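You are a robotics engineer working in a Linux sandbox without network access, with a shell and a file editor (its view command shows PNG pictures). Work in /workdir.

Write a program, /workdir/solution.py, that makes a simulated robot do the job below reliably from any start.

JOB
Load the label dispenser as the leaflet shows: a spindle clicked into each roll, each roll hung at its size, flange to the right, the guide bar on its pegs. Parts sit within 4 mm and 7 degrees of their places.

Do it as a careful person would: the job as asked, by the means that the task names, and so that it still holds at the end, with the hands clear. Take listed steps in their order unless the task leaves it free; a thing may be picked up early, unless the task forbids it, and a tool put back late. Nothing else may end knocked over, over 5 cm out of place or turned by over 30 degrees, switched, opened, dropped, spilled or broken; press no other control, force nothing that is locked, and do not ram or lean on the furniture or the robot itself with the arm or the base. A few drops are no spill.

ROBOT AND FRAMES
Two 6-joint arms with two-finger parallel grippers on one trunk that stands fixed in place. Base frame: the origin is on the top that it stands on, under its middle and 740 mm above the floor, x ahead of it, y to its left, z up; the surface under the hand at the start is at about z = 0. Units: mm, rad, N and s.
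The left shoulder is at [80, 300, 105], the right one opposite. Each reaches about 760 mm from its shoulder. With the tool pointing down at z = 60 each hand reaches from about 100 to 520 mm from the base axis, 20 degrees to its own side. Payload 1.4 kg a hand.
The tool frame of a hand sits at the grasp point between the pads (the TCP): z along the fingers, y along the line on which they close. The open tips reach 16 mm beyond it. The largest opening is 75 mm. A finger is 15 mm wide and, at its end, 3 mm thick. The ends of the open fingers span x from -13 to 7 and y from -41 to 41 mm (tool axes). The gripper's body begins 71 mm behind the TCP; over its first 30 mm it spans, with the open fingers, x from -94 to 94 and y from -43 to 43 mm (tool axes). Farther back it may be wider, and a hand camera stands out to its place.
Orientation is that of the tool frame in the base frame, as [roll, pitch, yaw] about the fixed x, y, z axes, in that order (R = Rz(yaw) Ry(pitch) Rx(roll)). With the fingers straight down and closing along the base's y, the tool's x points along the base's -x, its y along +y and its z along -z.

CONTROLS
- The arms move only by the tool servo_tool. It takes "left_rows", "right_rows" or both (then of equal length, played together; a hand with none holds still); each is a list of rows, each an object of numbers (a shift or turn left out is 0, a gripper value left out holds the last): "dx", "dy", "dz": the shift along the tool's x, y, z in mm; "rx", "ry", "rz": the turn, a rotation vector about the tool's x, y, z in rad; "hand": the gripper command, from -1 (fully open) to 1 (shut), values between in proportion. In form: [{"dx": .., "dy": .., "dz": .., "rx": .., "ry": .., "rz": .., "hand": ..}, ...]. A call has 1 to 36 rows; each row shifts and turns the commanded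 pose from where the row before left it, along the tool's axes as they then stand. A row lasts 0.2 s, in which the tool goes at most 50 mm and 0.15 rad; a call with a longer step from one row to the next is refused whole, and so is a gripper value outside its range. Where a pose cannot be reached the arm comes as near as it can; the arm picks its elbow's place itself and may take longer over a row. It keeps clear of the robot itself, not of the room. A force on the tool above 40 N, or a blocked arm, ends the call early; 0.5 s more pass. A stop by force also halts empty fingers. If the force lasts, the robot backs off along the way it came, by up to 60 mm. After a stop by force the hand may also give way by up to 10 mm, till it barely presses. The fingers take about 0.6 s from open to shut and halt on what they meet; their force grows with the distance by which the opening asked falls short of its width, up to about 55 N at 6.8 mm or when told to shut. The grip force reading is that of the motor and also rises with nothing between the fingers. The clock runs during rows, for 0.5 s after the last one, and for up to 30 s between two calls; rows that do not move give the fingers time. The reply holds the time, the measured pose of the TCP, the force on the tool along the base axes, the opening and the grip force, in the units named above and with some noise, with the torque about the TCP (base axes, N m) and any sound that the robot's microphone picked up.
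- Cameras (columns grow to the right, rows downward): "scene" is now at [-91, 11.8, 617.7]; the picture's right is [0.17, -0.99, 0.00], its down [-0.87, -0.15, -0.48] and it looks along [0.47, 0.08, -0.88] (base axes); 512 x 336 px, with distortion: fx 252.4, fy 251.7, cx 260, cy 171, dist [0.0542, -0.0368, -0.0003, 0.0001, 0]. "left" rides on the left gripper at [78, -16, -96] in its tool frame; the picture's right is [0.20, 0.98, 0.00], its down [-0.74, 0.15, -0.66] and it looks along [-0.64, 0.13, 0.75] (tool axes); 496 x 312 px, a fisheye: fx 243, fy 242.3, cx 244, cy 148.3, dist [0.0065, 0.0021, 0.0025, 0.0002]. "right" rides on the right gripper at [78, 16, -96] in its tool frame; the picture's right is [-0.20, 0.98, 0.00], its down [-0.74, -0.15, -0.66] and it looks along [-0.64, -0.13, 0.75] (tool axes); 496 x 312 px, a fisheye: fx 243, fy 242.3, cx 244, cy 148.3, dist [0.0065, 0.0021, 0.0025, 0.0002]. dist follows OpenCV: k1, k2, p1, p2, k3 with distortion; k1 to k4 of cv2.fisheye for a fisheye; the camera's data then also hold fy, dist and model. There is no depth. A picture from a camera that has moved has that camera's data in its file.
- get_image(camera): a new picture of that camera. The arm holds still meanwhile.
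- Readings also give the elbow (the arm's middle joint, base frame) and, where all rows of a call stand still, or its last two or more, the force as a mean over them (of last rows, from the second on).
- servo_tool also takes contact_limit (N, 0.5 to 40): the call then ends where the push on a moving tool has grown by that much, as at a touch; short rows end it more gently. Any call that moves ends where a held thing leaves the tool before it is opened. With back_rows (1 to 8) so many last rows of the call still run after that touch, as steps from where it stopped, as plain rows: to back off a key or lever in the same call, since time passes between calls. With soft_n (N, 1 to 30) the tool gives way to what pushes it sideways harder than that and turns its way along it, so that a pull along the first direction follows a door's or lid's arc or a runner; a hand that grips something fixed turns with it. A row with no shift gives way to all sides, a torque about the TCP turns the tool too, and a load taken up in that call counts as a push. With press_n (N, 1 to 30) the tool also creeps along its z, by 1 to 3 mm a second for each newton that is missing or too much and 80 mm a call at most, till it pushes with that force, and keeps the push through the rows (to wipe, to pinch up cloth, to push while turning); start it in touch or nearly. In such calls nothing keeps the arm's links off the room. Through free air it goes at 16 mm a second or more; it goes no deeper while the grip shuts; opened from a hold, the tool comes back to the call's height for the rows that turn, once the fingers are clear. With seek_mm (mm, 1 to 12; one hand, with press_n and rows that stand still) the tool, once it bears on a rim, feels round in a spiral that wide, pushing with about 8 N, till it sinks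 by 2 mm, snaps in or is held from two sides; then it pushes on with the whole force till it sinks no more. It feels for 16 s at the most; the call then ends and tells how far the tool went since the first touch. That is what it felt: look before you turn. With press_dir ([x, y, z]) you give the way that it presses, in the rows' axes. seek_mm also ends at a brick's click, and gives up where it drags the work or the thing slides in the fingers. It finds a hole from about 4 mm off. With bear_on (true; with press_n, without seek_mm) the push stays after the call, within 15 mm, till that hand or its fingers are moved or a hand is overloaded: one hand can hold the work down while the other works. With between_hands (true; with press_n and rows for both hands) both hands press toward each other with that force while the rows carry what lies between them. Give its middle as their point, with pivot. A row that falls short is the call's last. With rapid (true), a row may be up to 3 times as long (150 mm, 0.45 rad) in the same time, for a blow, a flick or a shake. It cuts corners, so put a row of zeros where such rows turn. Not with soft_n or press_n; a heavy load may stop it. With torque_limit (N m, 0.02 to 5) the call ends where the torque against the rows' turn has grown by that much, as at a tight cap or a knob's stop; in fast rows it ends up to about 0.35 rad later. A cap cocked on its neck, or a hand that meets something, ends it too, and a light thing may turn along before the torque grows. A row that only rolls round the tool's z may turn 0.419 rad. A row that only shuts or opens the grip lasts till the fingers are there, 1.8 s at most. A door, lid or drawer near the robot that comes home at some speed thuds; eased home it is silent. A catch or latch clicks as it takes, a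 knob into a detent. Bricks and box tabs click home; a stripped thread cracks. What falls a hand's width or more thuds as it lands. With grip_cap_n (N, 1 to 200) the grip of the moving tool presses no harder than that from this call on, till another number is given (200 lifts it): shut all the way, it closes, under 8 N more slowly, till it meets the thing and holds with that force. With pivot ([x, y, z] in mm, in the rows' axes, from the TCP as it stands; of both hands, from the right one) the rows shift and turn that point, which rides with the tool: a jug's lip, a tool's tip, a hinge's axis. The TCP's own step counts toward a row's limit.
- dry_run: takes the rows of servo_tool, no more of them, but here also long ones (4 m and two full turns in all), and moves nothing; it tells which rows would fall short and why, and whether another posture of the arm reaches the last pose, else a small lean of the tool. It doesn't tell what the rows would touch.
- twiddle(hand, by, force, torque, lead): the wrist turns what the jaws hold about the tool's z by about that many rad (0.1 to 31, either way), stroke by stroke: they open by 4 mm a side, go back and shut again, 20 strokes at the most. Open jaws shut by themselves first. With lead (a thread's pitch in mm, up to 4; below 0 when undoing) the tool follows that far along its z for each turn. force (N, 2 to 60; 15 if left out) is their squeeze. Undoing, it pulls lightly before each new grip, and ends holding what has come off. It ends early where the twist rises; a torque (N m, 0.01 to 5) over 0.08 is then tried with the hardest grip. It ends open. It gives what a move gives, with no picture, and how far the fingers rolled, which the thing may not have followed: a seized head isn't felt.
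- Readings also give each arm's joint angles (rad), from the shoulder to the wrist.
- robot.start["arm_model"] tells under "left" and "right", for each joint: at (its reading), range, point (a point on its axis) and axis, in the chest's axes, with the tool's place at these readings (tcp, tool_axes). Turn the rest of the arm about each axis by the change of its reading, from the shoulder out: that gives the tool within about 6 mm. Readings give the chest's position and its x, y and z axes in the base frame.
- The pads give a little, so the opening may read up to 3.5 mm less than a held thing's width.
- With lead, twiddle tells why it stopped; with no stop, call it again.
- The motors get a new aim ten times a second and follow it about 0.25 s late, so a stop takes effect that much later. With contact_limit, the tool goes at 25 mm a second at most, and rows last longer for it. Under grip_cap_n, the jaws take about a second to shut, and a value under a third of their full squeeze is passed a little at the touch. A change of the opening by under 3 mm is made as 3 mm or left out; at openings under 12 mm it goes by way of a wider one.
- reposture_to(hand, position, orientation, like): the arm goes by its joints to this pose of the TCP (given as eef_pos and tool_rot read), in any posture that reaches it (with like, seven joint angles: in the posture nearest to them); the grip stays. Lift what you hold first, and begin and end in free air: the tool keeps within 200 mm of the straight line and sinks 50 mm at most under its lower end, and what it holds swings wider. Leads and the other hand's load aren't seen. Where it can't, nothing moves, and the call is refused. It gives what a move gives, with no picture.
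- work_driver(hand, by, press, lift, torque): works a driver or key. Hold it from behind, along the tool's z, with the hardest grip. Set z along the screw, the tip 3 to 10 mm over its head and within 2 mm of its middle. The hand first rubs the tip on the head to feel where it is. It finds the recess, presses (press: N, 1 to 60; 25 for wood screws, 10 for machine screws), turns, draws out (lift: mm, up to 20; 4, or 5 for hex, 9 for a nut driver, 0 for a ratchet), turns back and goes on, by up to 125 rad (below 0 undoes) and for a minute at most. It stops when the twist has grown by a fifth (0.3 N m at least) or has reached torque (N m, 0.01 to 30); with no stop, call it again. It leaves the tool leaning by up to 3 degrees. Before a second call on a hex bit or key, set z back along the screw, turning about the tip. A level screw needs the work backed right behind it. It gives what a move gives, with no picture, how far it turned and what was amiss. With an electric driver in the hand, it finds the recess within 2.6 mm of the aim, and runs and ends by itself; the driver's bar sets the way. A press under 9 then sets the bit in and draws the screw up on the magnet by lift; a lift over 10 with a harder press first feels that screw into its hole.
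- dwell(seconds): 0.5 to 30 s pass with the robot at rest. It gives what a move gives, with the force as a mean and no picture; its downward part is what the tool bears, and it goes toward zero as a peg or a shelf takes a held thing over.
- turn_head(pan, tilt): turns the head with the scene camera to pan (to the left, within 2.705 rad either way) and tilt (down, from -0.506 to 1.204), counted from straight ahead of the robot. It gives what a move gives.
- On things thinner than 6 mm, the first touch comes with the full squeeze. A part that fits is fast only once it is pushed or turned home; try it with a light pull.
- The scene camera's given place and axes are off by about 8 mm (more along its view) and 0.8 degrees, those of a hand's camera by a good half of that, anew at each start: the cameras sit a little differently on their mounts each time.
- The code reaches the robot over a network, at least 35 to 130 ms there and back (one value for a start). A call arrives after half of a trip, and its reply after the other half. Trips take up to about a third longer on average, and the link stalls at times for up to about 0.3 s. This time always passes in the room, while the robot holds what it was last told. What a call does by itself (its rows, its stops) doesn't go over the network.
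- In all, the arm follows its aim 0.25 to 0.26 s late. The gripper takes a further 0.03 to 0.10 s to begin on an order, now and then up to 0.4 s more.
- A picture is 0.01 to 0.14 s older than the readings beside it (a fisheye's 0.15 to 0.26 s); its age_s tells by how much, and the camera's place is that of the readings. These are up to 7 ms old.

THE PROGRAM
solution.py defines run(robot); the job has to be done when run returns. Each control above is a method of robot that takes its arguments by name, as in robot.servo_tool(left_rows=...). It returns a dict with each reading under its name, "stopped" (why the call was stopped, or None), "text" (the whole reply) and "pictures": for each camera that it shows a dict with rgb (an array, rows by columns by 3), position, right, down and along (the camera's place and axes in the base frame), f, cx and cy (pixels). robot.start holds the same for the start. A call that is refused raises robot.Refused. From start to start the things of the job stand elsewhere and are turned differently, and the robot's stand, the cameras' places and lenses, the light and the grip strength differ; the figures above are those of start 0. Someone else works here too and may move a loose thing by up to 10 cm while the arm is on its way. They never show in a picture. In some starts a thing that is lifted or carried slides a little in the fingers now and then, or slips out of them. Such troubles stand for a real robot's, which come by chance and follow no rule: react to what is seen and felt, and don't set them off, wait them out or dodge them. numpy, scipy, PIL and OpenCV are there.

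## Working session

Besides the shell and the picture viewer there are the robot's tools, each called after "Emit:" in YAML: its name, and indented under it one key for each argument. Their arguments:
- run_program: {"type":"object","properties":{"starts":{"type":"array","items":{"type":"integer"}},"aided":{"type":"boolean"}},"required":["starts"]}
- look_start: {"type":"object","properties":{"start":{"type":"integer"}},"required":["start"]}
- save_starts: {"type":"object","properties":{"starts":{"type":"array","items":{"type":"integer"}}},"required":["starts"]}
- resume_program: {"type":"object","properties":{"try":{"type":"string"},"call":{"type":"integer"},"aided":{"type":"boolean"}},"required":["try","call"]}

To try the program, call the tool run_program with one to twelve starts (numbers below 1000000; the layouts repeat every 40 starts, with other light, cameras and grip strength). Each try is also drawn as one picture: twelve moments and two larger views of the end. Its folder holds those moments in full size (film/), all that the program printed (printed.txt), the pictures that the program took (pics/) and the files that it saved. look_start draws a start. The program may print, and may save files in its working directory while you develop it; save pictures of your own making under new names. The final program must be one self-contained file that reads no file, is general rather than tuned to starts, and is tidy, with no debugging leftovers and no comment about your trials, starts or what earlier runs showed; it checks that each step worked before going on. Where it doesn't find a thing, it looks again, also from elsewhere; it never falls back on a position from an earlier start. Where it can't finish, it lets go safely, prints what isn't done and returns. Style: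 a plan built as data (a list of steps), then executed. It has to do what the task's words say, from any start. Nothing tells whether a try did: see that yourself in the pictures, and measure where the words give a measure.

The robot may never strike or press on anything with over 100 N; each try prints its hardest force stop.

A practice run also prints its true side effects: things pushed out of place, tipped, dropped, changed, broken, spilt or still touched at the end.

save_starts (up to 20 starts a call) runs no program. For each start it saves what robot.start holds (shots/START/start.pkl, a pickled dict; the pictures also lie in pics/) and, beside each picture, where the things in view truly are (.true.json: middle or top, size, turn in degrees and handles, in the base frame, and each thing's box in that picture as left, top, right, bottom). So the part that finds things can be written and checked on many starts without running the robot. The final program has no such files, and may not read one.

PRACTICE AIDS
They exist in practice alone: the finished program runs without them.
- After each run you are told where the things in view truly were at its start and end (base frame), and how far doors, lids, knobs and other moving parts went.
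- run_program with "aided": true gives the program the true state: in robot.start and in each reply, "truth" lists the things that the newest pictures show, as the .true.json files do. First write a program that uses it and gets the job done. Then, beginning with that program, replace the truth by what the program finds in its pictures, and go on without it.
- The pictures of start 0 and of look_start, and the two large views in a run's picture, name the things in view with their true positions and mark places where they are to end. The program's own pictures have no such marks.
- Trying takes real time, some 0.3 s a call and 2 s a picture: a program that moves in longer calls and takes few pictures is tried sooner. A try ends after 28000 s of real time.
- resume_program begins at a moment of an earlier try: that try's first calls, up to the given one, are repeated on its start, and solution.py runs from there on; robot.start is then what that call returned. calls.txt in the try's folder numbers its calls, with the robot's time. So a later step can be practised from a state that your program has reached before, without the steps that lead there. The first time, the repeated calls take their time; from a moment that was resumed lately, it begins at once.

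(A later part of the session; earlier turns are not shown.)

```bash
cd /workdir && cat src/g_cell.py src/i_grips.py
```

```text
# ---------------------------------------------------------------- the work cell: what is where

TURNS = Rotation.random(6000, random_state=0).as_matrix()
SIGHTS = np.random.default_rng(0).uniform((-0.6, -0.5, 0.8), (0.6, -0.15, 1.2), (len(TURNS), 3))
HEAD = (0.0, 1.05)
BASE_SHAPES = (DISPENSER, LOADING_BLOCK, SPINDLE_BLOCK)
INVENTORY = [("dispenser", DISPENSER), ("loading block", LOADING_BLOCK), ("spindle block", SPINDLE_BLOCK),
             ("guide bar", BAR), *((f"{colour} roll", shape) for colour, shape in ROLLS.items()),
             *[("spindle", SPINDLE), ("cone holder", CONE), ("cone dish", DISH)] * 3]
SEARCH_PLACES = [(x, s * y) for s in (1, -1)
                 for x, y in ((400, 100), (180, 100), (250, 300), (450, 330), (300, 500), (60, 480))]
CLUTTER = [box((190, 700), (-700, 700), (0, 55)), box((60, 190), (-190, 190), (0, 55))]    # whatever may lie about
Shot = namedtuple("Shot", "camera picture arms")


def poses_with(points, at):
    """Tool poses in all orientations, each of which brings its point of the tool's frame to a place."""
    poses = np.tile(np.eye(4), (len(TURNS), 1, 1))
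    poses[:, :3, :3], poses[:, :3, 3] = TURNS, at - (TURNS @ points[..., None])[..., 0]
    return poses


def rests_at(cell, thing, T, across, along, degrees):
    """Whether the thing lies at T within so many mm across and along its z, and so many degrees."""
    if thing.T is None or cell.holder(thing):
        return False
    off = apply(inv(T), thing.T[:3, 3])
    return norm(off[:2]) < across and abs(off[2]) < along and angle_between(thing.T[:3, 2], T[:3, 2]) < degrees * DEG


class Cell:
    """The two arms, the cameras and all that is known to stand around them."""

    def __init__(self, robot):
        self.robot = robot
        self.arms = {side: Arm(robot, side) for side in BASES}
        self.things, self.fences = [Thing(*entry) for entry in INVENTORY], []
        self.head_error, self.subjects = np.eye(4), ()       # subjects: the things being worked on
        self.calibrated = self.checked = False
        self.woods = {camera: wood_tones(picture) for camera, picture in robot.start["pictures"].items()}

    def __getitem__(self, name):
        return next(thing for thing in self.things if thing.name == name)

    def other(self, arm):
        return next(a for a in self.arms.values() if a is not arm)

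    def holder(self, thing):
        return next((arm for arm in self.arms.values() if arm.load is thing), None)

    def lying(self, *but):
        """The things at rest whose place is known."""
        return [thing for thing in self.things if thing.T is not None and thing not in but and not self.holder(thing)]

    def solids(self, *but):
        return [solid for thing in self.lying(*but) for solid in thing.solids()]

    def room(self, *but, extra=()):
        """All but these things. Where one of them is seen a little under the desk, the desk goes down with it."""
        level = min([0.0] + [apply(thing.T, thing.shape.corners)[:, 2].min() for thing in but if thing.T is not None])
        return Room([DESK.moved(shift(0, 0, max(level, -3))), POST, *STAND, *self.fences, *self.solids(*but), *extra])

    def go(self, arm, q, margin=15.0):
        """Takes the arm to a posture, round whatever is in the way."""
        other = self.other(arm)
        extra = other.solids() + solids_of([(limb, other.T @ at) for limb, at in other.burden()])
        room = self.room(extra=extra + CLUTTER)
        way = route(arm, q, room, margin) or route(arm, q, room, margin / 2)
        if not way:
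            raise Trouble(f"the {arm.side} arm has no free way")
        arm.trail += [arm.q, *way[:-1]]
        arm.move(way)

    def park(self, arm):
        if np.abs(arm.q - HOME).max() > 0.1:
            self.go(arm, HOME)

    def rest(self):
        reply = self.robot.dwell(seconds=0.6)
        for arm in self.arms.values():
            arm.read(reply)

    def snap(self, camera):
        self.rest()
        picture = self.robot.get_image(camera=camera)["pictures"][camera]
        self.woods[camera] = np.vstack([self.woods[camera], wood_tones(picture)])
        return Shot(camera, picture, {side: (arm.q, arm.width) for side, arm in self.arms.items()})

    def eye(self, shot):
        if shot.camera == "scene":
            return camera_pose(shot.picture) @ self.head_error
        arm = self.arms[shot.camera]
        return arm.frames(shot.arms[arm.side][0])[4] @ arm.mount

    def view(self, shot):
        """The picture, as far as the robot itself and the fences leave it free."""
        view = View(shot.picture, self.eye(shot), commonest(self.woods[shot.camera]))
        for side, arm in self.arms.items():
            solids = arm.solids(*shot.arms[side])
            view = view.behind(solids[-len(ARM):], 8).behind(solids[:-len(ARM)], 1 if side == shot.camera else 2)
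        return view.behind(STAND, 4).behind(self.fences, 4)

    def look(self, camera):
        return self.view(self.snap(camera))

    def viewpoints(self, arm, target, distance):
        """Postures from which the hand's camera sees the target over the fingers, and how good each view is."""
        rays = unit(SIGHTS * (1, 1, 0) + EZ) @ arm.mount[:3, :3].T
        postures = arm.solve(poses_with(arm.mount[:3, 3] + distance * SIGHTS[:, 2:] * rays, target))
        slopes = -(TURNS[:, 2] * rays).sum(1)
        good = (arm.leeway(postures) > 0.08) & (slopes > 0.55)
        return postures[good], (slopes - 0.3 * SIGHTS[:, 0] ** 2)[good]

    def peer(self, arm, target, distance, unlike=(), suits=None):
        """Brings the hand's camera over the target, away from the postures in unlike; tells whether it could."""
        self.park(self.other(arm))
        postures, slopes = self.viewpoints(arm, target, distance)
        cost = np.linalg.norm((postures - arm.q) * EFFORT, axis=1) - 6 * slopes
        for q in unlike:
            cost += 4 * (np.linalg.norm(postures - q, axis=1) < 0.9)
        other = self.other(arm).solids()
        room = self.room(extra=other + CLUTTER)
        for q in postures[np.argsort(cost)]:
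            camera = arm.frames(q)[4] @ arm.mount
            eye = camera[:3, 3]
            if ((not suits or suits(camera)) and arm.clearance(q, room, OPEN, arm.burden(), 16, 15) > 15
                    and all(s.entry(eye, (target - eye)[None], 10)[0] > 1 for s in arm.solids(q)[-len(ARM):] + other)):
                self.go(arm, q)
                return True
        return False

    def unhidden(self, view, *things):
        """The view of these things, as far as the others leave it free."""
        held = [(limb, arm.T @ at) for arm in self.arms.values() if arm.load not in things for limb, at in arm.burden()]
        return view.behind(self.solids(*things), -1).behind(solids_of(held), 2)

    def supports(self, *things):
        """What these things may rest on, and cannot lie in."""
        flat = KINDS[things[0].shape].allowed is FLAT
        return Room([POST, *STAND, *self.fences,
                     *self.solids(*things, *(t for t in self.things if flat and t.shape not in BASE_SHAPES))])

    def carries(self, base, T):
        """Whether what is at T stands over the base."""
        if base.shape not in BASE_SHAPES or base.T is None or T[2, 3] < 15:
            return False
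        place, corners = apply(inv(base.T), T[:3, 3])[:2], base.shape.corners[:, :2]
        return ((corners.min(0) < place) & (place < corners.max(0))).all()

    def settle(self, thing, T):
        """Notes a new pose; what rests on the thing goes along."""
        T = aligned(thing.shape, T, thing.T)
        for rider in [rider for rider in self.lying() if self.carries(thing, rider.T)]:
            rider.T, rider.near = T @ inv(thing.T) @ rider.T, rider.near and apart(T, thing.T) < 9
        level = KINDS[thing.shape].allowed is LOOSE and T[2, 2] > np.cos(5 * DEG)
        thing.T = frame(T[:3, 3], EZ, T[:3, 1]) if level else T

    def tally(self):
        """A spindle that stands in a roll counts as a part of it; each bare roll has one other spindle somewhere."""
        spindles = [thing for thing in self.things if thing.shape is SPINDLE]
        for roll, spindle in itertools.product(self.lying(), spindles):
            if roll.shape in ROLLS.values() and rests_at(self, spindle, roll.T @ shift(0, 0, SEATED), 7, 7, 15):
                roll.shape, spindle.T = TOPPED[roll.shape.colour], None
        wanted = sum(thing.shape in ROLLS.values() for thing in self.things)
        spindles.sort(key=lambda spindle: (not self.holder(spindle), spindle.T is None, not spindle.near))
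        self.things = [thing for thing in self.things if thing not in spindles[wanted:]]
        self.things += [Thing("spindle", SPINDLE) for _ in range(wanted - len(spindles))]

    def is_other(self, thing, shape, T):
        """Whether what shows at T is a piece of a fence, or is known as another thing."""
        return (any(fence.distance(T[None, :3, 3])[0] < 10 for fence in self.fences)
                or any(apart(other.T, T) < 20 and other.shape.colours & shape.colours for other in self.lying(thing)))

    def find(self, view, things):
        """Gives each thing the best sighting of its kind; where two claim one place, the surer gets it."""
        view, others, claims = self.unhidden(view, *things), self.supports(*things), []
        for shape in dict.fromkeys(shape for thing in things for shape in thing.guises()):
            kind, letdowns = KINDS[shape], [T for thing in things if shape in thing.guises() for T in thing.letdowns]
            sightings = [find_at(view, shape, place, 0.55 * kind.size, others)
                         for place in spots(view, kind.colour, kind.size, 20)]
            if shape in LOADED.values():
                sightings += [pin_down(view, shape, T, kind.allowed, known=SEEN_BEFORE) for T in letdowns]
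            for score, T, _ in sightings:
                if shape.colour == "white" and self.carries(self["dispenser"], T):      # whose walls look much alike
                    score -= 0.15 if shape in LOADED.values() else 0.4
                if score > kind.least:
                    doubts = sum(apart(T, old) < 50 for old in letdowns) + 2 * (T[0, 3] > 560)
                    claims.append((score + 0.15 * (shape in TOPPED.values()) - 0.1 * doubts, shape, T))
        found = []
        for _, shape, T in sorted(claims, key=lambda claim: -claim[0]):
            thing = next((thing for thing in things if thing not in found and shape in thing.guises()), None)
            if thing and all(apart(T, other.T) > 27 for other in found) and not self.is_other(thing, shape, T):
                thing.shape, thing.T = shape, T
                found.append(thing)

    def search(self, view, things):
        """Looks for these things all over the view, save against the robot and the fences, whose colours mislead."""
        plain = copy.copy(view)
        plain.depth = view.depth * (view.depth > 5e3)
        flat = [[thing] for thing in things if thing.shape in (*BASE_SHAPES, BAR)]
        small = [thing for thing in things if [thing] not in flat]
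        for thing in things:
            thing.T, thing.near, thing.sought = None, False, False
        for group in flat + [small] * bool(small) + [group for group in flat if small]:
            self.find(plain, group)
        for thing in small:
            if thing.T is not None:
                self.sight(view, thing)
        self.tally()

    def sight(self, view, thing, least=0.0):
        """Measures a resting thing near its known place; tells whether it was made out there."""
        shape, kind, start = thing.shape, KINDS[thing.shape], thing.T
        view, known = self.unhidden(view, thing), SEEN_BEFORE * (thing.near and kind.allowed is LOOSE)
        if kind.allowed is FLAT:
            start = resting(shape, start[:, 3], frame(start[:3, 3], EZ, start[:3, 1])[:3, :3])
        starts = [start, match(view, shape, start, 14)[2]]
        starts += [pose(None, 5 * heading(a)) @ start for a in around(4) if kind.allowed is FLAT and thing.near]
        best = max((pin_down(view, shape, T, kind.allowed, known=known) for T in starts), key=lambda s: s.score)
        if best.score < 0.5 or not thing.near or shape is BAR:
            rival = find_at(view, shape, start[:3, 3], 90 if shape is BAR else 30, self.supports(thing))
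            best = rival if rival.score > best.score + (0.04 if shape is BAR else 0.15) * thing.near else best
        best = steadied(view, shape, best, known)
        if thing.near and kind.allowed is not FLAT:
            kept = max((pin_down(view, shape, T, spread(2, 30 / shape.radius), known=known)
                        for T in (start, match(view, shape, start, 14, False)[2])), key=lambda s: s.score)
            best = kept if kept.score > best.score - 0.06 else best
        seen = best.score > max(kind.least, least) and not self.is_other(thing, shape, best.T)
        if seen:
            self.settle(thing, best.T)
            thing.near = apart(view.T, best.T) < 330 and best.score > kind.least + 0.1 * (not thing.near)
        trace(*[] if 'cone' in thing.name else ["  sight"], thing.name, best.score, best.T[:3, 3], round(angle_between(best.T[:3, 2], EZ) / DEG), lambda: err(thing, best.T))
        return seen

    def shown(self, view, thing):
        """Which part of the thing the view would show."""
        points = apply(thing.T, thing.shape.outline(apply(inv(thing.T), view.T[:3, 3]))[:, :3])
        return self.unhidden(view, thing).shows(points).mean()

    def hides(self, view, thing):
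        """Whether the view shows too little of a small thing to tell anything."""
        return thing.shape not in BASE_SHAPES and self.shown(view, thing) < 0.25

    def vanished(self, view, thing):
        """Whether the view shows the thing's place without it."""
        return self.shown(view, thing) > 0.5 and match(self.unhidden(view, thing), thing.shape, thing.T, 9)[1] < 0.15

    def watch(self, arm, target):
        """Looks with the hand's camera: measures what the hand holds, the target, and what lies around it."""
        view = self.look(arm.side)
        if arm.load:
            self.measure(view, arm)
        for thing in self.lying():
            if thing is target:
                if not (arm.load and self.hides(view, thing)) and not self.sight(view, thing):
                    raise thing.lost("is not where it was")
            elif apart(thing.T, target.T) < (220 if thing.shape in BASE_SHAPES else 130):
                if self.vanished(view, thing) or (not thing.near and self.shown(view, thing) > 0.6):
                    self.sight(view, thing, 0.5)
                elif self.carries(thing, target.T) and self.shown(view, thing) > 0.4:
                    self.sight(view, thing, 0.6)
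        return view

    def measure(self, view, holder):
        """How the held thing sits between the holder's fingers; it may have slid, or swung about their pads."""
        shape, anchor = holder.load.shape, holder.grip.anchor
< truncated lines 267-277 >
...          best = rival if rival.score > best.score + 0.08 else best
        T = inv(holder.T) @ aligned(shape, best.T, start)
        trace("  in hand", best.score, gap(T, anchor) * [1, 1, 1, 57, 57, 57], lambda: err(holder.load, best.T))
        if best.score < 0.48:
            raise Trouble(f"the {holder.load.name} is not made out in the {holder.side} hand")
        holder.grip = Grip(T, holder.grip.width)
        holder.grip.anchor = frame(T[:3, 3] * (1, 0, 1), T[:3, 2] * (1, 0, 1)) if differs(T, anchor, 6, 5) else anchor

    def clings(self, arm, thing, left_at):
        """Whether the thing has come along with one of the opened fingers, from where it was left."""
        view, shape = self.unhidden(self.look(arm.side), thing), thing.shape
        guesses = [left_at] + [arm.T @ shift(0, aside) @ arm.grip.T for aside in (-4, 4)]
        guesses = [match(view, shape, T, 3, False)[2] for T in guesses]
        stays, *comes = (pin_down(view, shape, T, spread(2, 2), False, SEEN_BEFORE).score for T in guesses)
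        trace("  clings?", stays, max(comes))
        return max(comes) > max(stays + 0.15, 0.6)

    def survey(self):
        """Checks all resting things from the head, and searches for those that are gone."""
        for arm in self.arms.values():
            self.park(arm)
        view = self.look("scene")
        for base in self.lying():
            if base.shape in BASE_SHAPES:
                old, near = base.T, base.near
                self.search(view, [base])
                new, base.T, base.near = base.T, old, near
                if new is not None and differs(aligned(base.shape, new, old), old, 9, 4):
                    self.settle(base, new)
                    base.near = False
        gone = [thing for thing in self.things if not self.holder(thing) and (
            thing.T is None or not (thing.shape in BASE_SHAPES or self.still_there(view, thing)))]
        if any(len(thing.guises()) > 1 for thing in gone):
            gone += [thing for thing in self.lying(*gone) if thing.shape is SPINDLE and not thing.near]
        self.search(view, gone)

    def still_there(self, view, thing):
        old, near = thing.T, thing.near
        if thing.sought or self.carries(self["dispenser"], old):
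            return not thing.sought
        if self.shown(view, thing) < 0.5:
            return near or not thing.failures
        seen = self.sight(view, thing)
        if seen and near and apart(old, thing.T) < 9:
            thing.T, thing.near = old, True
        return seen

    def hunt(self, thing):
        """Looks for the thing from the head, then with the hands all over the desk."""
        self.survey()
        for x, y in SEARCH_PLACES:
            arm = self.arms["left" if y > 0 else "right"]
            with suppress(Trouble):
                if thing.T is None and self.peer(arm, np.array([x, y, 0]), 330):
                    self.search(self.look(arm.side), [thing])
        if thing.T is None:
            raise Trouble(f"the {thing.name} is not to be found")

    def inspect(self, thing, riders=(), spot=(0, 0, 0), suits=None):
        """Has the nearer hand, or after troubles also the other, look at a spot of the thing and at its riders."""
        free, target = [arm for arm in self.arms.values() if not arm.load], apply(thing.T, spot)
        arms = sorted(free or self.arms.values(), key=lambda arm: norm(target - BASES[arm.side]),
                      reverse=thing.failures % 3 == 2)
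        distance = 260 if thing.shape in (*BASE_SHAPES, BAR) else 200
        arm = next((arm for arm in arms if self.peer(arm, target, distance, thing.viewed[-2:], suits)), None)
        if not arm:
            raise Trouble(f"no camera can be brought over the {thing.name}")
        thing.viewed.append(arm.q)
        view = self.watch(arm, thing)
        for rider in riders:
            rider.near = rider.T is not None and self.sight(view, rider)
        return view

    def confirm(self, *things):
        """Takes a close look at the first of these things that needs one; tells whether there was such a one."""
        for thing in things:
            if not thing.near and not self.holder(thing):
                if thing.T is None:
                    self.hunt(thing)
                self.inspect(thing)
                return True
        return False


# ---------------------------------------------------------------- ways to hold things and to pass them on

BACK, LIFT = 60.0, 60.0         # from how far a hand closes in; how far it lifts what it takes
PAD, DEEP_PAD = (-0.5, 0, 9), (-3, 0, 2)
SPINS = np.array([turn(a * EZ) for a in around(24)])


def round_grips(shape, holds):
    """Grips from all sides. A hold: the places along the axis, of which the first that leaves the hand off the rest of
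    the thing is taken, the width there, the point on the pads, and a cost."""
    room, grips = Room(shape.solids), []
    for (places, width, pad, cost), tilt in itertools.product(holds, range(-180, 180, 15)):
        end_on = shape is SPINDLE and 10 < tilt % 180 < 65      # the hand's camera looks along the axis
        for z in places:
            T = shift(*pad) @ turn((180 - tilt) * DEG * EY) @ shift(0, 0, -z)
            if room.clearance(hand_limbs("left", inv(T), width + 5), 2, 1.4) > 1.4:
                grips.append(Grip(T, width, cost + 0.15 * (tilt % 90 > 0) + 0.15 * (tilt % 30 > 0) + 1.8 * end_on))
                break
    return grips


@lru_cache(maxsize=None)
def grips_of(shape):
    rim = [((0,), 56, DEEP_PAD, 0), ((0,), 56, PAD, 0.3), ((3,), 56, PAD, 0.7)]
    upper, lower = np.arange(19.8, 23.5, 0.8), -np.arange(17.5, 21, 0.8)
    if shape is BAR:        # best at a hole, where the fingers pass the hanging rolls
        holds = [(108, tilt, 0.35) for tilt in (22, 30, 40)] + [(-107, tilt, 0) for tilt in (8, 0, -10, -20, -30)]
        holds += itertools.product(range(-102, 103, 34), range(-45, 46, 15), [1.5])
        return [Grip(shift(1, 0, 16) @ turn((180 + tilt) * DEG * EY) @ shift(x, 0, 4.2 - 6 * abs(np.sin(tilt * DEG))),
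                     14, cost + abs(tilt) / 300) for x, tilt, cost in holds]
    if shape is SPINDLE:
        return round_grips(shape, [(upper, 11.6, PAD, 0), (lower, 11.6, PAD, 0.2), ((-1, -2, -3, -4), 22.6, PAD, 0),
                                   ((9.8,), 40, PAD, 1)])
    if shape in TOPPED.values():        # to press on the spindle
        return [grip for grip in round_grips(shape, [(upper + SEATED + 1, 11.6, PAD, 0)]) if grip.T[2, 2] < -0.96]
    if shape in ROLLS.values():
        return round_grips(shape, rim + [((6,), 56, PAD, 1.3), ((-3,), 56, PAD, 0.7)])
    return round_grips(shape, rim + [(upper + SEATED, 11.6, PAD, 0), (lower - SEATED, 11.6, PAD, 0.2)])


def spins_of(shape, step=1):
    return SPINS[::12 if shape is BAR else step]


Stance = namedtuple("Stance", "cost arm grip T")


def stance(arm, shape, T, grip, opening, room, slack=0.0):
    """The best tool pose for taking up, or letting go of, a thing at T with this grip; None if there is none.

    A grip yet to be taken needs some room to spare, as it never turns out quite as planned."""
    least_leeway, least_free = (-0.005, 0.0) if grip is arm.grip else (0.02, 1.2)
    poses = T @ spins_of(shape) @ inv(grip.T)
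    paths = [poses @ shift(0, 0, -back) for back in (0, 25, BACK)] + [shift(0, 0, up) @ poses for up in (25, LIFT)]
    postures = arm.solve(np.array(paths))
    leeways = arm.leeway(postures).min(0)
    costs = grip.cost + 3 * (1 + poses[:, 2, 2]) + 4 * poses[:, 2, 1] ** 2 + 0.04 / np.maximum(leeways, 0.018)
    for balk in arm.balks:
        distances = np.linalg.norm((poses - balk)[:, :3] / (0.3, 0.3, 0.3, 20), axis=(1, 2))
        leeways[distances < 0.8] = -1
        costs += 2 * np.exp(-distances ** 2 / 2)
    best = None
    for k in sorted(np.flatnonzero(leeways > least_leeway), key=lambda k: costs[k]):
        if best and costs[k] + 0.5 > best.cost:
            break
        free = 8.0
        for step, width in enumerate([opening] * 3 + [grip.width] * 3):
            if free > least_free:
                free = arm.clearance(postures[step % 5, k], room, width, (), free, least_free, slack)
        if free > least_free:
            shyness = 0.4 * (18 - arm.crowding(arm.frames(postures[0, k]), opening, (), 18, -99))
            best = best_of([best, Stance(costs[k] + 4 / max(free, 1.1) + shyness, arm, grip, poses[k])])
    return best


def best_of(stances):
    return min(filter(None, stances), key=lambda s: s.cost, default=None)


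def ways_to_take(cell, thing):
    """Stances, the best first; after troubles with the thing, others get their chance."""
    room, chance = cell.room(thing), np.random.default_rng(thing.failures)
    takes = filter(None, (stance(arm, thing.shape, thing.T, grip, grip.opening, room, 11)
                          for grip in grips_of(thing.shape) for arm in cell.arms.values() if not arm.load))
    takes = [take._replace(cost=take.cost + chance.uniform(0, thing.failures / 2)) for take in takes]
    if thing.shape is BAR:      # a hole that is on a peg jams unless the bar is lifted right there
        holes, seats = apply(thing.T, BAR_HOLES), apply(cell["dispenser"].T @ ON_PEGS, BAR_HOLES)
        gaps = np.linalg.norm(holes[:, None] - seats, axis=2).min(1)
        takes = [take for take in takes if gaps.min() > 6 or norm(take.T[:3, 3] - holes[gaps.argmin()]) < 25]
    return sorted(takes, key=lambda take: take.cost)


@lru_cache(maxsize=None)
def handshakes(side, shape, held, taken):
    """Poses of the taker's tool in the giver's frame in which the two hands stay apart, each with its gap."""
    if shape is not BAR and (held.T[2, :3] @ taken.T[2, :3] > 0.9 or abs(held.T[2, 2] + taken.T[2, 2]) > 1.75):
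        return []
    taker = next(s for s in BASES if s != side)
    giver = Room(solids_of(hand_limbs(side, np.eye(4), held.width) + hand_limbs(side, np.eye(4), held.release)[-6:]))
    found = []
    for between in held.T @ spins_of(shape, 2) @ inv(taken.T):
        free = 12.0 if between[2, 2] < 0.35 or shape is BAR else 0
        for T, width in ((between, taken.width), (between, taken.opening), (between @ shift(0, 0, -30), taken.opening),
                         (shift(0, 0, 20) @ between, taken.width), (shift(0, 0, 45) @ between, taken.width)):
            if free > 3:
                free = giver.clearance(hand_limbs(taker, T, width), free, 3)
        if free > 3:
            found.append((free, between))
    return found


MEETING_PLACES = np.array([(300, 0, 170), (250, 0, 230), (350, 0, 200), (300, 70, 190), (300, -70, 190)])
PASS_COST = 3.0
Meeting = namedtuple("Meeting", "cost giver posture taken between")


class Planner:
    """Finds the fewest passes from hand to hand after which a thing can be put where it is to go."""

    def __init__(self, cell, thing, goal):
        self.cell, self.thing, self.goal, self.room = cell, thing, goal, cell.room(thing)
        self.wide = cell.room(thing, extra=CLUTTER)
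        for name in ("ending", "onward", "offers", "meeting"):
            setattr(self, name, lru_cache(maxsize=None)(getattr(self, name)))

    def ending(self, arm, grip):
        """How this grip puts the thing down."""
        shape, poses = self.thing.shape, [self.goal.pose()]
        if shape in ROLLS.values():         # a bare roll has no upper side
            poses.append(poses[0] @ turn(np.pi * EX))
        return best_of(stance(arm, shape, T, grip, grip.release, self.room) for T in poses)

    def offers(self, arm, grip):
        """Tool poses and postures in which the arm can hold the thing out."""
        poses = np.vstack([poses_with(grip.T[:3, 3], place) for place in MEETING_PLACES])
        poses = poses[arm.leeway(arm.solve(poses)) > 0.12]
        poses = poses[arm.leeway(arm.solve(poses @ shift(0, 0, -BACK))) > 0.05]
        return poses, arm.solve(poses)

    def meeting(self, giver, held, taken):
        taker, options = self.cell.other(giver), []
        for free, between in handshakes(giver.side, self.thing.shape, held, taken):
            poses, postures = self.offers(giver, held)
            ends, starts = taker.solve(poses @ between), taker.solve(poses @ between @ shift(0, 0, -BACK))
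            leeways = np.minimum(np.minimum(taker.leeway(ends), taker.leeway(starts) + 0.05), giver.leeway(postures))
            effort = sum(np.linalg.norm(way * EFFORT, axis=1) for way in (postures - giver.q, ends - HOME))
            costs = PASS_COST / 2 + taken.cost + 8 / free + 0.1 / np.maximum(leeways, 0.1) + 0.2 * effort
            options += [(costs[k], postures[k], ends[k], starts[k], between) for k in np.flatnonzero(leeways > 0.1)]
        for cost, posture, end, start, between in sorted(options, key=lambda option: option[0])[:25]:
            solids, eye = giver.solids(posture, held.width), (taker.frames(start)[4] @ taker.mount)[:3, 3]
            middle = (giver.frames(posture)[4] @ held.T)[:3, 3]
            if (giver.clearance(posture, self.wide, held.release, (), 16, 15) > 15
                    and all(taker.clearance(q, self.wide, taken.opening, (), 16, 15) > 15 for q in (end, start))
                    and taker.clearance(end, Room(solids[-len(ARM):]), taken.opening, (), 11, 10) > 10
                    and all(s.entry(eye, (middle - eye)[None])[0] > 0.93 for s in solids)):
                return Meeting(cost, giver, posture, taken, between)

    def onward(self, arm, grip, passes):
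        """The cost of getting the thing down from this grip with so many passes, and the first step; or None."""
        if not passes:
            return self.ending(arm, grip) and (self.ending(arm, grip).cost, self.ending(arm, grip))
        takers = [(self.onward(self.cell.other(arm), g, passes - 1), g) for g in grips_of(self.thing.shape)
                  if g.cost < 0.5 and handshakes(arm.side, self.thing.shape, grip, g)]
        best = None
        for rest, taken in sorted((t for t in takers if t[0]), key=lambda t: t[0][0]):
            meeting = not (best and rest[0] + 1 > best[0]) and self.meeting(arm, grip, taken)
            if meeting and (not best or rest[0] + meeting.cost < best[0]):
                best = rest[0] + meeting.cost, meeting
        return best

    def next_step(self):
        """A stance in which to take the thing up or put it down, a meeting in which to pass it on, or None."""
        thing, holder, ways = self.thing, self.cell.holder(self.thing), []
        takes = [] if holder else ways_to_take(self.cell, thing)
        for passes in range(4):
            if holder:
                ways += filter(None, [self.onward(holder, holder.grip, passes)])
            rests = ((take, self.onward(take.arm, take.grip, passes)) for take in takes)
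            ways += itertools.islice(((take.cost + rest[0], take) for take, rest in rests if rest), 4)
            if ways and (passes or min(cost for cost, _ in ways) < 3 + PASS_COST):
                return min(ways, key=lambda way: way[0])[1]
```

```bash
cd /workdir && cat src/j_skills.py; ./tr.sh 046 228 | tail -60
```

```text
# ---------------------------------------------------------------- taking, passing and putting

PECKS = np.array([(0, 0), (1, 0), (-1, 0), (0.5, 0.87), (-0.5, -0.87), (-0.5, 0.87), (0.5, -0.87),
                  (1.5, 0.87), (-1.5, -0.87), (-1.5, 0.87), (1.5, -0.87), (2, 0), (-2, 0), (0, 1.73), (0, -1.73)])


class Goal:
    """A pose on a base. The thing enters it from so far above, and may drop the last few mm into it."""

    def __init__(self, base, local, entry, drop=0.0):
        self.base, self.local, self.entry, self.drop = base, shift(0, 0, drop) @ local, entry - drop, drop

    def pose(self):
        return self.base.T @ self.local


def hover(cell, arm, T):
    """Brings the tool to T, with the other arm out of the way."""
    cell.park(cell.other(arm))
    if differs(arm.T, T, 8, 4):
        cell.go(arm, arm.solve(T))


def back_off(arm):
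    arm.glide(arm.T @ shift(0, 0, -BACK), pace=22)


def grasp(arm, thing, grip, T):
    """From behind T along the fingers to T; shuts them there."""
    arm.glide(T @ shift(0, 0, -26), 1.5, 20)
    arm.glide(T @ shift(0, 0, -10))
    arm.glide(T, 1.1)
    arm.send([{"hand": 1}, {}])
    trace("  shut", arm.side, arm.width)
    if not arm.holds(grip):
        arm.open_to(grip.opening)
        back_off(arm)
        raise thing.lost("is not between the fingers")
    arm.load, arm.grip, arm.fumbles = thing, copy.copy(grip), 0


def let_go(cell, arm):
    """Opens the fingers and draws them back; what clings to one of them is stripped off against what it was set on."""
    thing, T, arm.load = arm.load, arm.T, None
    arm.open_to(arm.grip.release)
    for push in (4, 6, 9):
        arm.glide(T @ shift(0, 0, -20))
        if not cell.clings(arm, thing, T @ arm.grip.T):
            break
        arm.glide(T, 1.1)
        arm.glide(shift(0, 0, -push) @ T, pace=4)
    arm.glide(T @ shift(0, 0, -BACK), pace=22)


def take(cell, thing, way):
    """Grasps a resting thing in this way (a stance); tells whether it lay as planned for."""
    arm, planned = way.arm, thing.T
    arm.open_to(way.grip.opening)
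    hover(cell, arm, way.T @ shift(0, 0, -BACK))
    cell.watch(arm, thing)
    T = thing.T @ inv(planned) @ way.T
    if differs(thing.T, planned, 5, 9) or arm.balks_at(T):
        return False
    grasp(arm, thing, way.grip, T)
    return True


def lift(cell, arm):
    arm.glide(shift(0, 0, 20) @ arm.T, pace=8)
    arm.glide(shift(0, 0, LIFT - 20) @ arm.T, pace=20)
    cell.measure(cell.look(arm.side), arm)


def pass_on(cell, thing, meeting):
    giver, taker = meeting.giver, cell.other(meeting.giver)
    cell.park(taker)
    cell.go(giver, meeting.posture)
    taker.open_to(meeting.taken.opening)
    planned, held = giver.T @ meeting.between, giver.grip.T
    cell.go(taker, taker.solve(planned @ shift(0, 0, -BACK)))
    cell.measure(cell.look(giver.side), giver)
    if differs(giver.grip.T, held, 7, 8):
        return
    view, start = cell.unhidden(cell.look(taker.side), thing), giver.T @ giver.grip.T
    seen = max((pin_down(view, thing.shape, T, spread(3, 1.5), False, HELD)
                for T in (start, match(view, thing.shape, start, 10, False)[2])), key=lambda s: s.score)
    T = aligned(thing.shape, seen.T, planned @ meeting.taken.T) @ inv(meeting.taken.T)
    trace("  pass", seen.score, gap(seen.T, start) * [1, 1, 1, 57, 57, 57], gap(T, planned) * [1, 1, 1, 57, 57, 57])
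    if seen.score < 0.48 or differs(T, planned, 15, 12):
        raise Trouble(f"the {thing.name} is not held out as planned")
    grasp(taker, thing, meeting.taken, T)
    giver.load = None
    giver.open_to(giver.grip.release)
    back_off(giver)
    cell.measure(cell.look(taker.side), taker)
    cell.park(giver)


def lower(arm, T):
    """Down to T in short steps; gives the height that is left where the thing meets something first."""
    left, stalls = arm.T[2, 3] - T[2, 3], 0
    while left > 1.3 and stalls < 2:
        arm.glide(shift(0, 0, max(left - 8, -0.5)) @ T, pace=6)
        before, left = left, arm.T[2, 3] - T[2, 3]
        stalls = stalls + 1 if before - left < 0.25 * min(before, 8) else 0
        trace("   lower", gap(arm.T, T)[:3], arm.force)
    return left


def feel_in(arm, T, asides, lift=4.0):
    """Down to T; while the thing bears on a rim, lifts it and tries a little aside. Gives the height left and where."""
    left = 0.0
    for aside in asides:
        if left:
            arm.glide(pose(None, aside + (left + lift) * EZ) @ T, 0.7, 6)
        left = lower(arm, pose(None, aside) @ T)
        trace("   peck", aside, left)
        if left < 3:
            break
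    return left, aside


def drop_in(arm, T):
    """Lifts so little between tries that a spindle stays in its roll and takes it along to the block's hole."""
    return feel_in(arm, T, 3.5 * PECKS[[0, *range(7)]] @ np.eye(2, 3), 1.0)[0]


def slot_in(arm, T):
    """Lowers a roll between its walls, then with its plain face close by one, so that the flange passes the other."""
    axis, above = (T @ arm.grip.T)[:3, 2], None
    for height, asides in ((33, (1, 3, -1)), (20, (-1.7, 0.5, -3)), (0, (0,))):
        if above:
            arm.glide(pose(None, above * EZ + asides[0] * axis) @ T, pace=6)
        left, above = feel_in(arm, shift(0, 0, height) @ T, np.outer(asides, axis))[0], height
        if left > 3:
            break
    return left + height


def thread(arm, T):
    """Puts the bar's hole between the fingers on its peg, then sweeps the far end over the other till it is caught."""
    end = np.sign(inv(arm.grip.T)[0, 3])
    hole = T @ arm.grip.T @ shift(end * PEG[0], 0, -6)

    def tipped(height, rise, swing=0.0):
        return shift(0, 0, height) @ hole @ turn(swing * DEG * EZ) @ turn(end * rise * DEG * EY) @ inv(hole) @ T

    arm.glide(tipped(23, 2), 0.7)
    left, aside = feel_in(arm, tipped(9, 2), 2.5 * PECKS @ hole[:3, :2].T)
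    if left > 3:
        return left + 9
    hole, T, swings = pose(None, aside) @ hole, pose(None, aside) @ T, []
    for swing, rise in ((0, 0), (1.6, 0), (-1.6, 0), (1.6, 0), (-2.4, -2), (2.4, -2), (-2, -2), (2, -2)):
        arm.move([arm.solve(tipped(9, rise, swing))], pace=2)
        swings.append((swing, gap(arm.T, T)[5] / DEG))
        trace("   swept", swings[-1], gap(arm.T, T)[:3])
        if len(swings) > 2:
            told, done = np.abs(np.subtract(*swings[-2:]))
            if told - done > 1.5:
                arm.glide(tipped(9, rise))
                return lower(arm, tipped(0, rise))
    return 18


def put(cell, thing, goal, ending):
    """Sets the held thing down at its goal, still in the grip; tells whether all stood as planned for."""
    arm, above = ending.arm, shift(0, 0, LIFT) @ ending.T
    hover(cell, arm, above)
    if cell.hides(cell.watch(arm, goal.base), goal.base):
        cell.peer(arm, goal.base.T[:3, 3], 190)
        cell.watch(arm, goal.base)
        hover(cell, arm, above)
    for looks in range(4):
        T = aligned(thing.shape, goal.pose(), arm.T @ arm.grip.T) @ inv(arm.grip.T)
        if differs(T, ending.T, 6, 5) or (not looks and arm.balks_at(T)):
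            return False
        if goal.entry < 20 or looks == 3 or (looks and norm(gap(T, arm.T)[:2]) < 1.8):
            break
        arm.glide(shift(0, 0, goal.entry + 3) @ T, 1.2)
        cell.watch(arm, goal.base)
    arm.glide(shift(0, 0, goal.entry) @ T, 0.7)
    left = (thread if thing.shape is BAR else slot_in if thing.shape in LOADED.values() else drop_in)(arm, T)
    if left > 3:
        arm.glide(shift(0, 0, LIFT) @ T)
        raise Trouble(f"the {thing.name} stops {left:.0f} mm above its place")
    thing.T, thing.near = shift(0, 0, -goal.drop) @ goal.pose(), True
    return True


def set_aside(cell, arm):
    """Lays what the hand holds on a free spot of the desk, as low as it goes."""
    thing, grip = arm.load, arm.grip
    hand = np.vstack([apply(T, limb.points) for limb, T in hand_limbs(arm.side, np.eye(4), grip.release)])
    resting_turns = [(spin @ turn(tilt * DEG * EY) @ twist @ inv(grip.T))[:3, :3] for spin in SPINS
                     for tilt, _ in RESTS[thing.shape] for twist in spins_of(thing.shape, 6)]
    turns = np.vstack([resting_turns, TURNS])
    turns = turns[turns[:, 2, 2] < -0.4]
    corners = apply(grip.T, thing.shape.corners)
    heights = np.maximum(2 - (turns[:, 2] @ corners.T).min(1), 5 - (turns[:, 2] @ hand.T).min(1))
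    lowest = np.argsort(heights + turns[:, 2] @ grip.T[:3, 3])[:40]
    places = sorted(itertools.product(range(150, 460, 30), range(-450, 460, 30)),
                    key=lambda p: 0.3 * norm(p - arm.T[:2, 3]) + abs(norm(p - BASES[arm.side][:2]) - 300))
    room, others = cell.room(thing), Room([POST, *STAND, *cell.fences, *cell.solids(thing)])
    for margin, k, place in itertools.product((30, 10), lowest, places):
        T = pose(turns[k], (*place, heights[k]))
        postures = arm.solve(np.array([T, shift(0, 0, LIFT) @ T, T @ shift(0, 0, -BACK)]))
        if (arm.leeway(postures).min() > 0.05
                and others.clearance([(limb, T @ at) for limb, at in arm.burden()], margin + 1, margin) > margin
                and all(arm.clearance(q, room, grip.release, (), 4, 3) > 3 for q in postures)):
            hover(cell, arm, shift(0, 0, LIFT) @ T)
            arm.glide(shift(0, 0, 25) @ T)
            lower(arm, T)
            thing.T, thing.near = arm.T @ grip.T, False
            return let_go(cell, arm)
    raise Trouble(f"there is no room to lay the {thing.name} down")


def empty_hands(cell, but=None):
    """Lays down all but one thing, and that too if its grip has brought troubles."""
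    for arm in cell.arms.values():
        if arm.load and (arm.load is not but or arm.fumbles > 1):
            set_aside(cell, arm)


def clear_away(cell, thing):
    """Moves a thing that is in the way, or that lies badly for its goal, to a free spot."""
    empty_hands(cell)
    if not cell.confirm(thing):
        takes = ways_to_take(cell, thing)
        if not takes:
            thing.near = False
            raise thing.lost("seems to lie where no grip serves")
        if take(cell, thing, takes[0]):
            lift(cell, takes[0].arm)
            set_aside(cell, takes[0].arm)


def advance(cell, thing, goal):
    """Does the next part of getting the thing to its goal: a look, a grasp, a pass or the setting down."""
    empty_hands(cell, thing)
    cell.subjects = thing, goal.base
    if cell.confirm(goal.base, thing):
        return
    step = Planner(cell, thing, goal).next_step()
    trace(thing.name, lambda: say(cell, thing, step))
    if step is None:
        clear_away(cell, thing)
    elif isinstance(step, Meeting):
        pass_on(cell, thing, step)
    elif not cell.holder(thing):
        if take(cell, thing, step):
            lift(cell, step.arm)
    elif put(cell, thing, goal, step):
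        let_go(cell, step.arm)
        cell.tally()
        cell.subjects = (thing if thing in cell.things else goal.base,)
        with suppress(Trouble):
            cell.watch(step.arm, *cell.subjects)


[0s c622 p0] == check the work, with the hands clear
[1031s c632 p632]   end 127.5 [  7.75  -0.36 203.92]
[1044s c636 p636]   end 118.0 [ 15.97 -85.62 237.89]
[1050s c637 p636] == put the guide bar on its pegs
[1050s c637 p636] guide bar take R w14z3t0x108 tilt5 c3.0
[1058s c641 p641] guide bar NOWAY
[1058s c641 p641] TROUBLE the guide bar seems to lie where no grip serves
[1089s c657 p657] guide bar NOWAY
[1089s c657 p657] TROUBLE the guide bar seems to lie where no grip serves
[1110s c666 p666] guide bar take R w14z3t10x110 tilt10 c2.9
[1131s c675 p670]   shut right 13.3
[1136s c679 p679]   in hand 0.8 [-1.17 -1.16 -1.79  0.41  0.78 -0.28] err [-2.4 -0.1 -8.5] t4
[1136s c679 p679] guide bar put R w14z3t9x108 tilt9 c2.5
[1138s c681 p681]   in hand 0.8 [-1.   -1.06 -2.37  0.42  0.78 -0.26] err [-2.3  0.  -7.8] t4
[1144s c687 p687]   in hand 0.84 [-1.02 -1.91 -2.2   1.95  0.62 -0.45] err [-2.4  0.5 -8.1] t4
[1155s c696 p687]    lower [ 0.84 -0.35  6.46] [-0.3 -0.6  2.5]
[1156s c697 p687]    lower [-1.04 -0.68 -3.72] [-2.6 -1.1  0.9]
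[1156s c697 p687]    peck [0. 0. 0.] -3.72
[1159s c698 p687]    swept (0, np.float64(-0.13616112187088197)) [ 0.24 -0.52  5.39]
[1162s c699 p687]    swept (1.6, np.float64(1.556691818737232)) [-0.76 -0.8   8.29]
[1166s c700 p687]    swept (-1.6, np.float64(-1.2041250803770875)) [ 0.15 -0.1   8.27]
[1170s c701 p687]    swept (1.6, np.float64(1.6816332349257124)) [ 0.24 -0.92  6.02]
[1176s c702 p687]    swept (-2.4, np.float64(-1.5190515610223563)) [-0.62 -0.36  7.21]
[1182s c703 p687]    swept (2.4, np.float64(1.1266813557401614)) [ 0.11 -0.18  6.68]
[1185s c705 p687]    lower [-0.26 -1.23  0.73] [4.1 1.2 0.5]
[1189s c709 p709]   clings? 0.86 0.75
[1192s c712 p712] == check the work, with the hands clear
[1221s c722 p722]   end 118.5 [ 14.5   23.71 263.45]
[1232s c726 p726]   end 117.5 [ 36.16  36.79 201.44]
```

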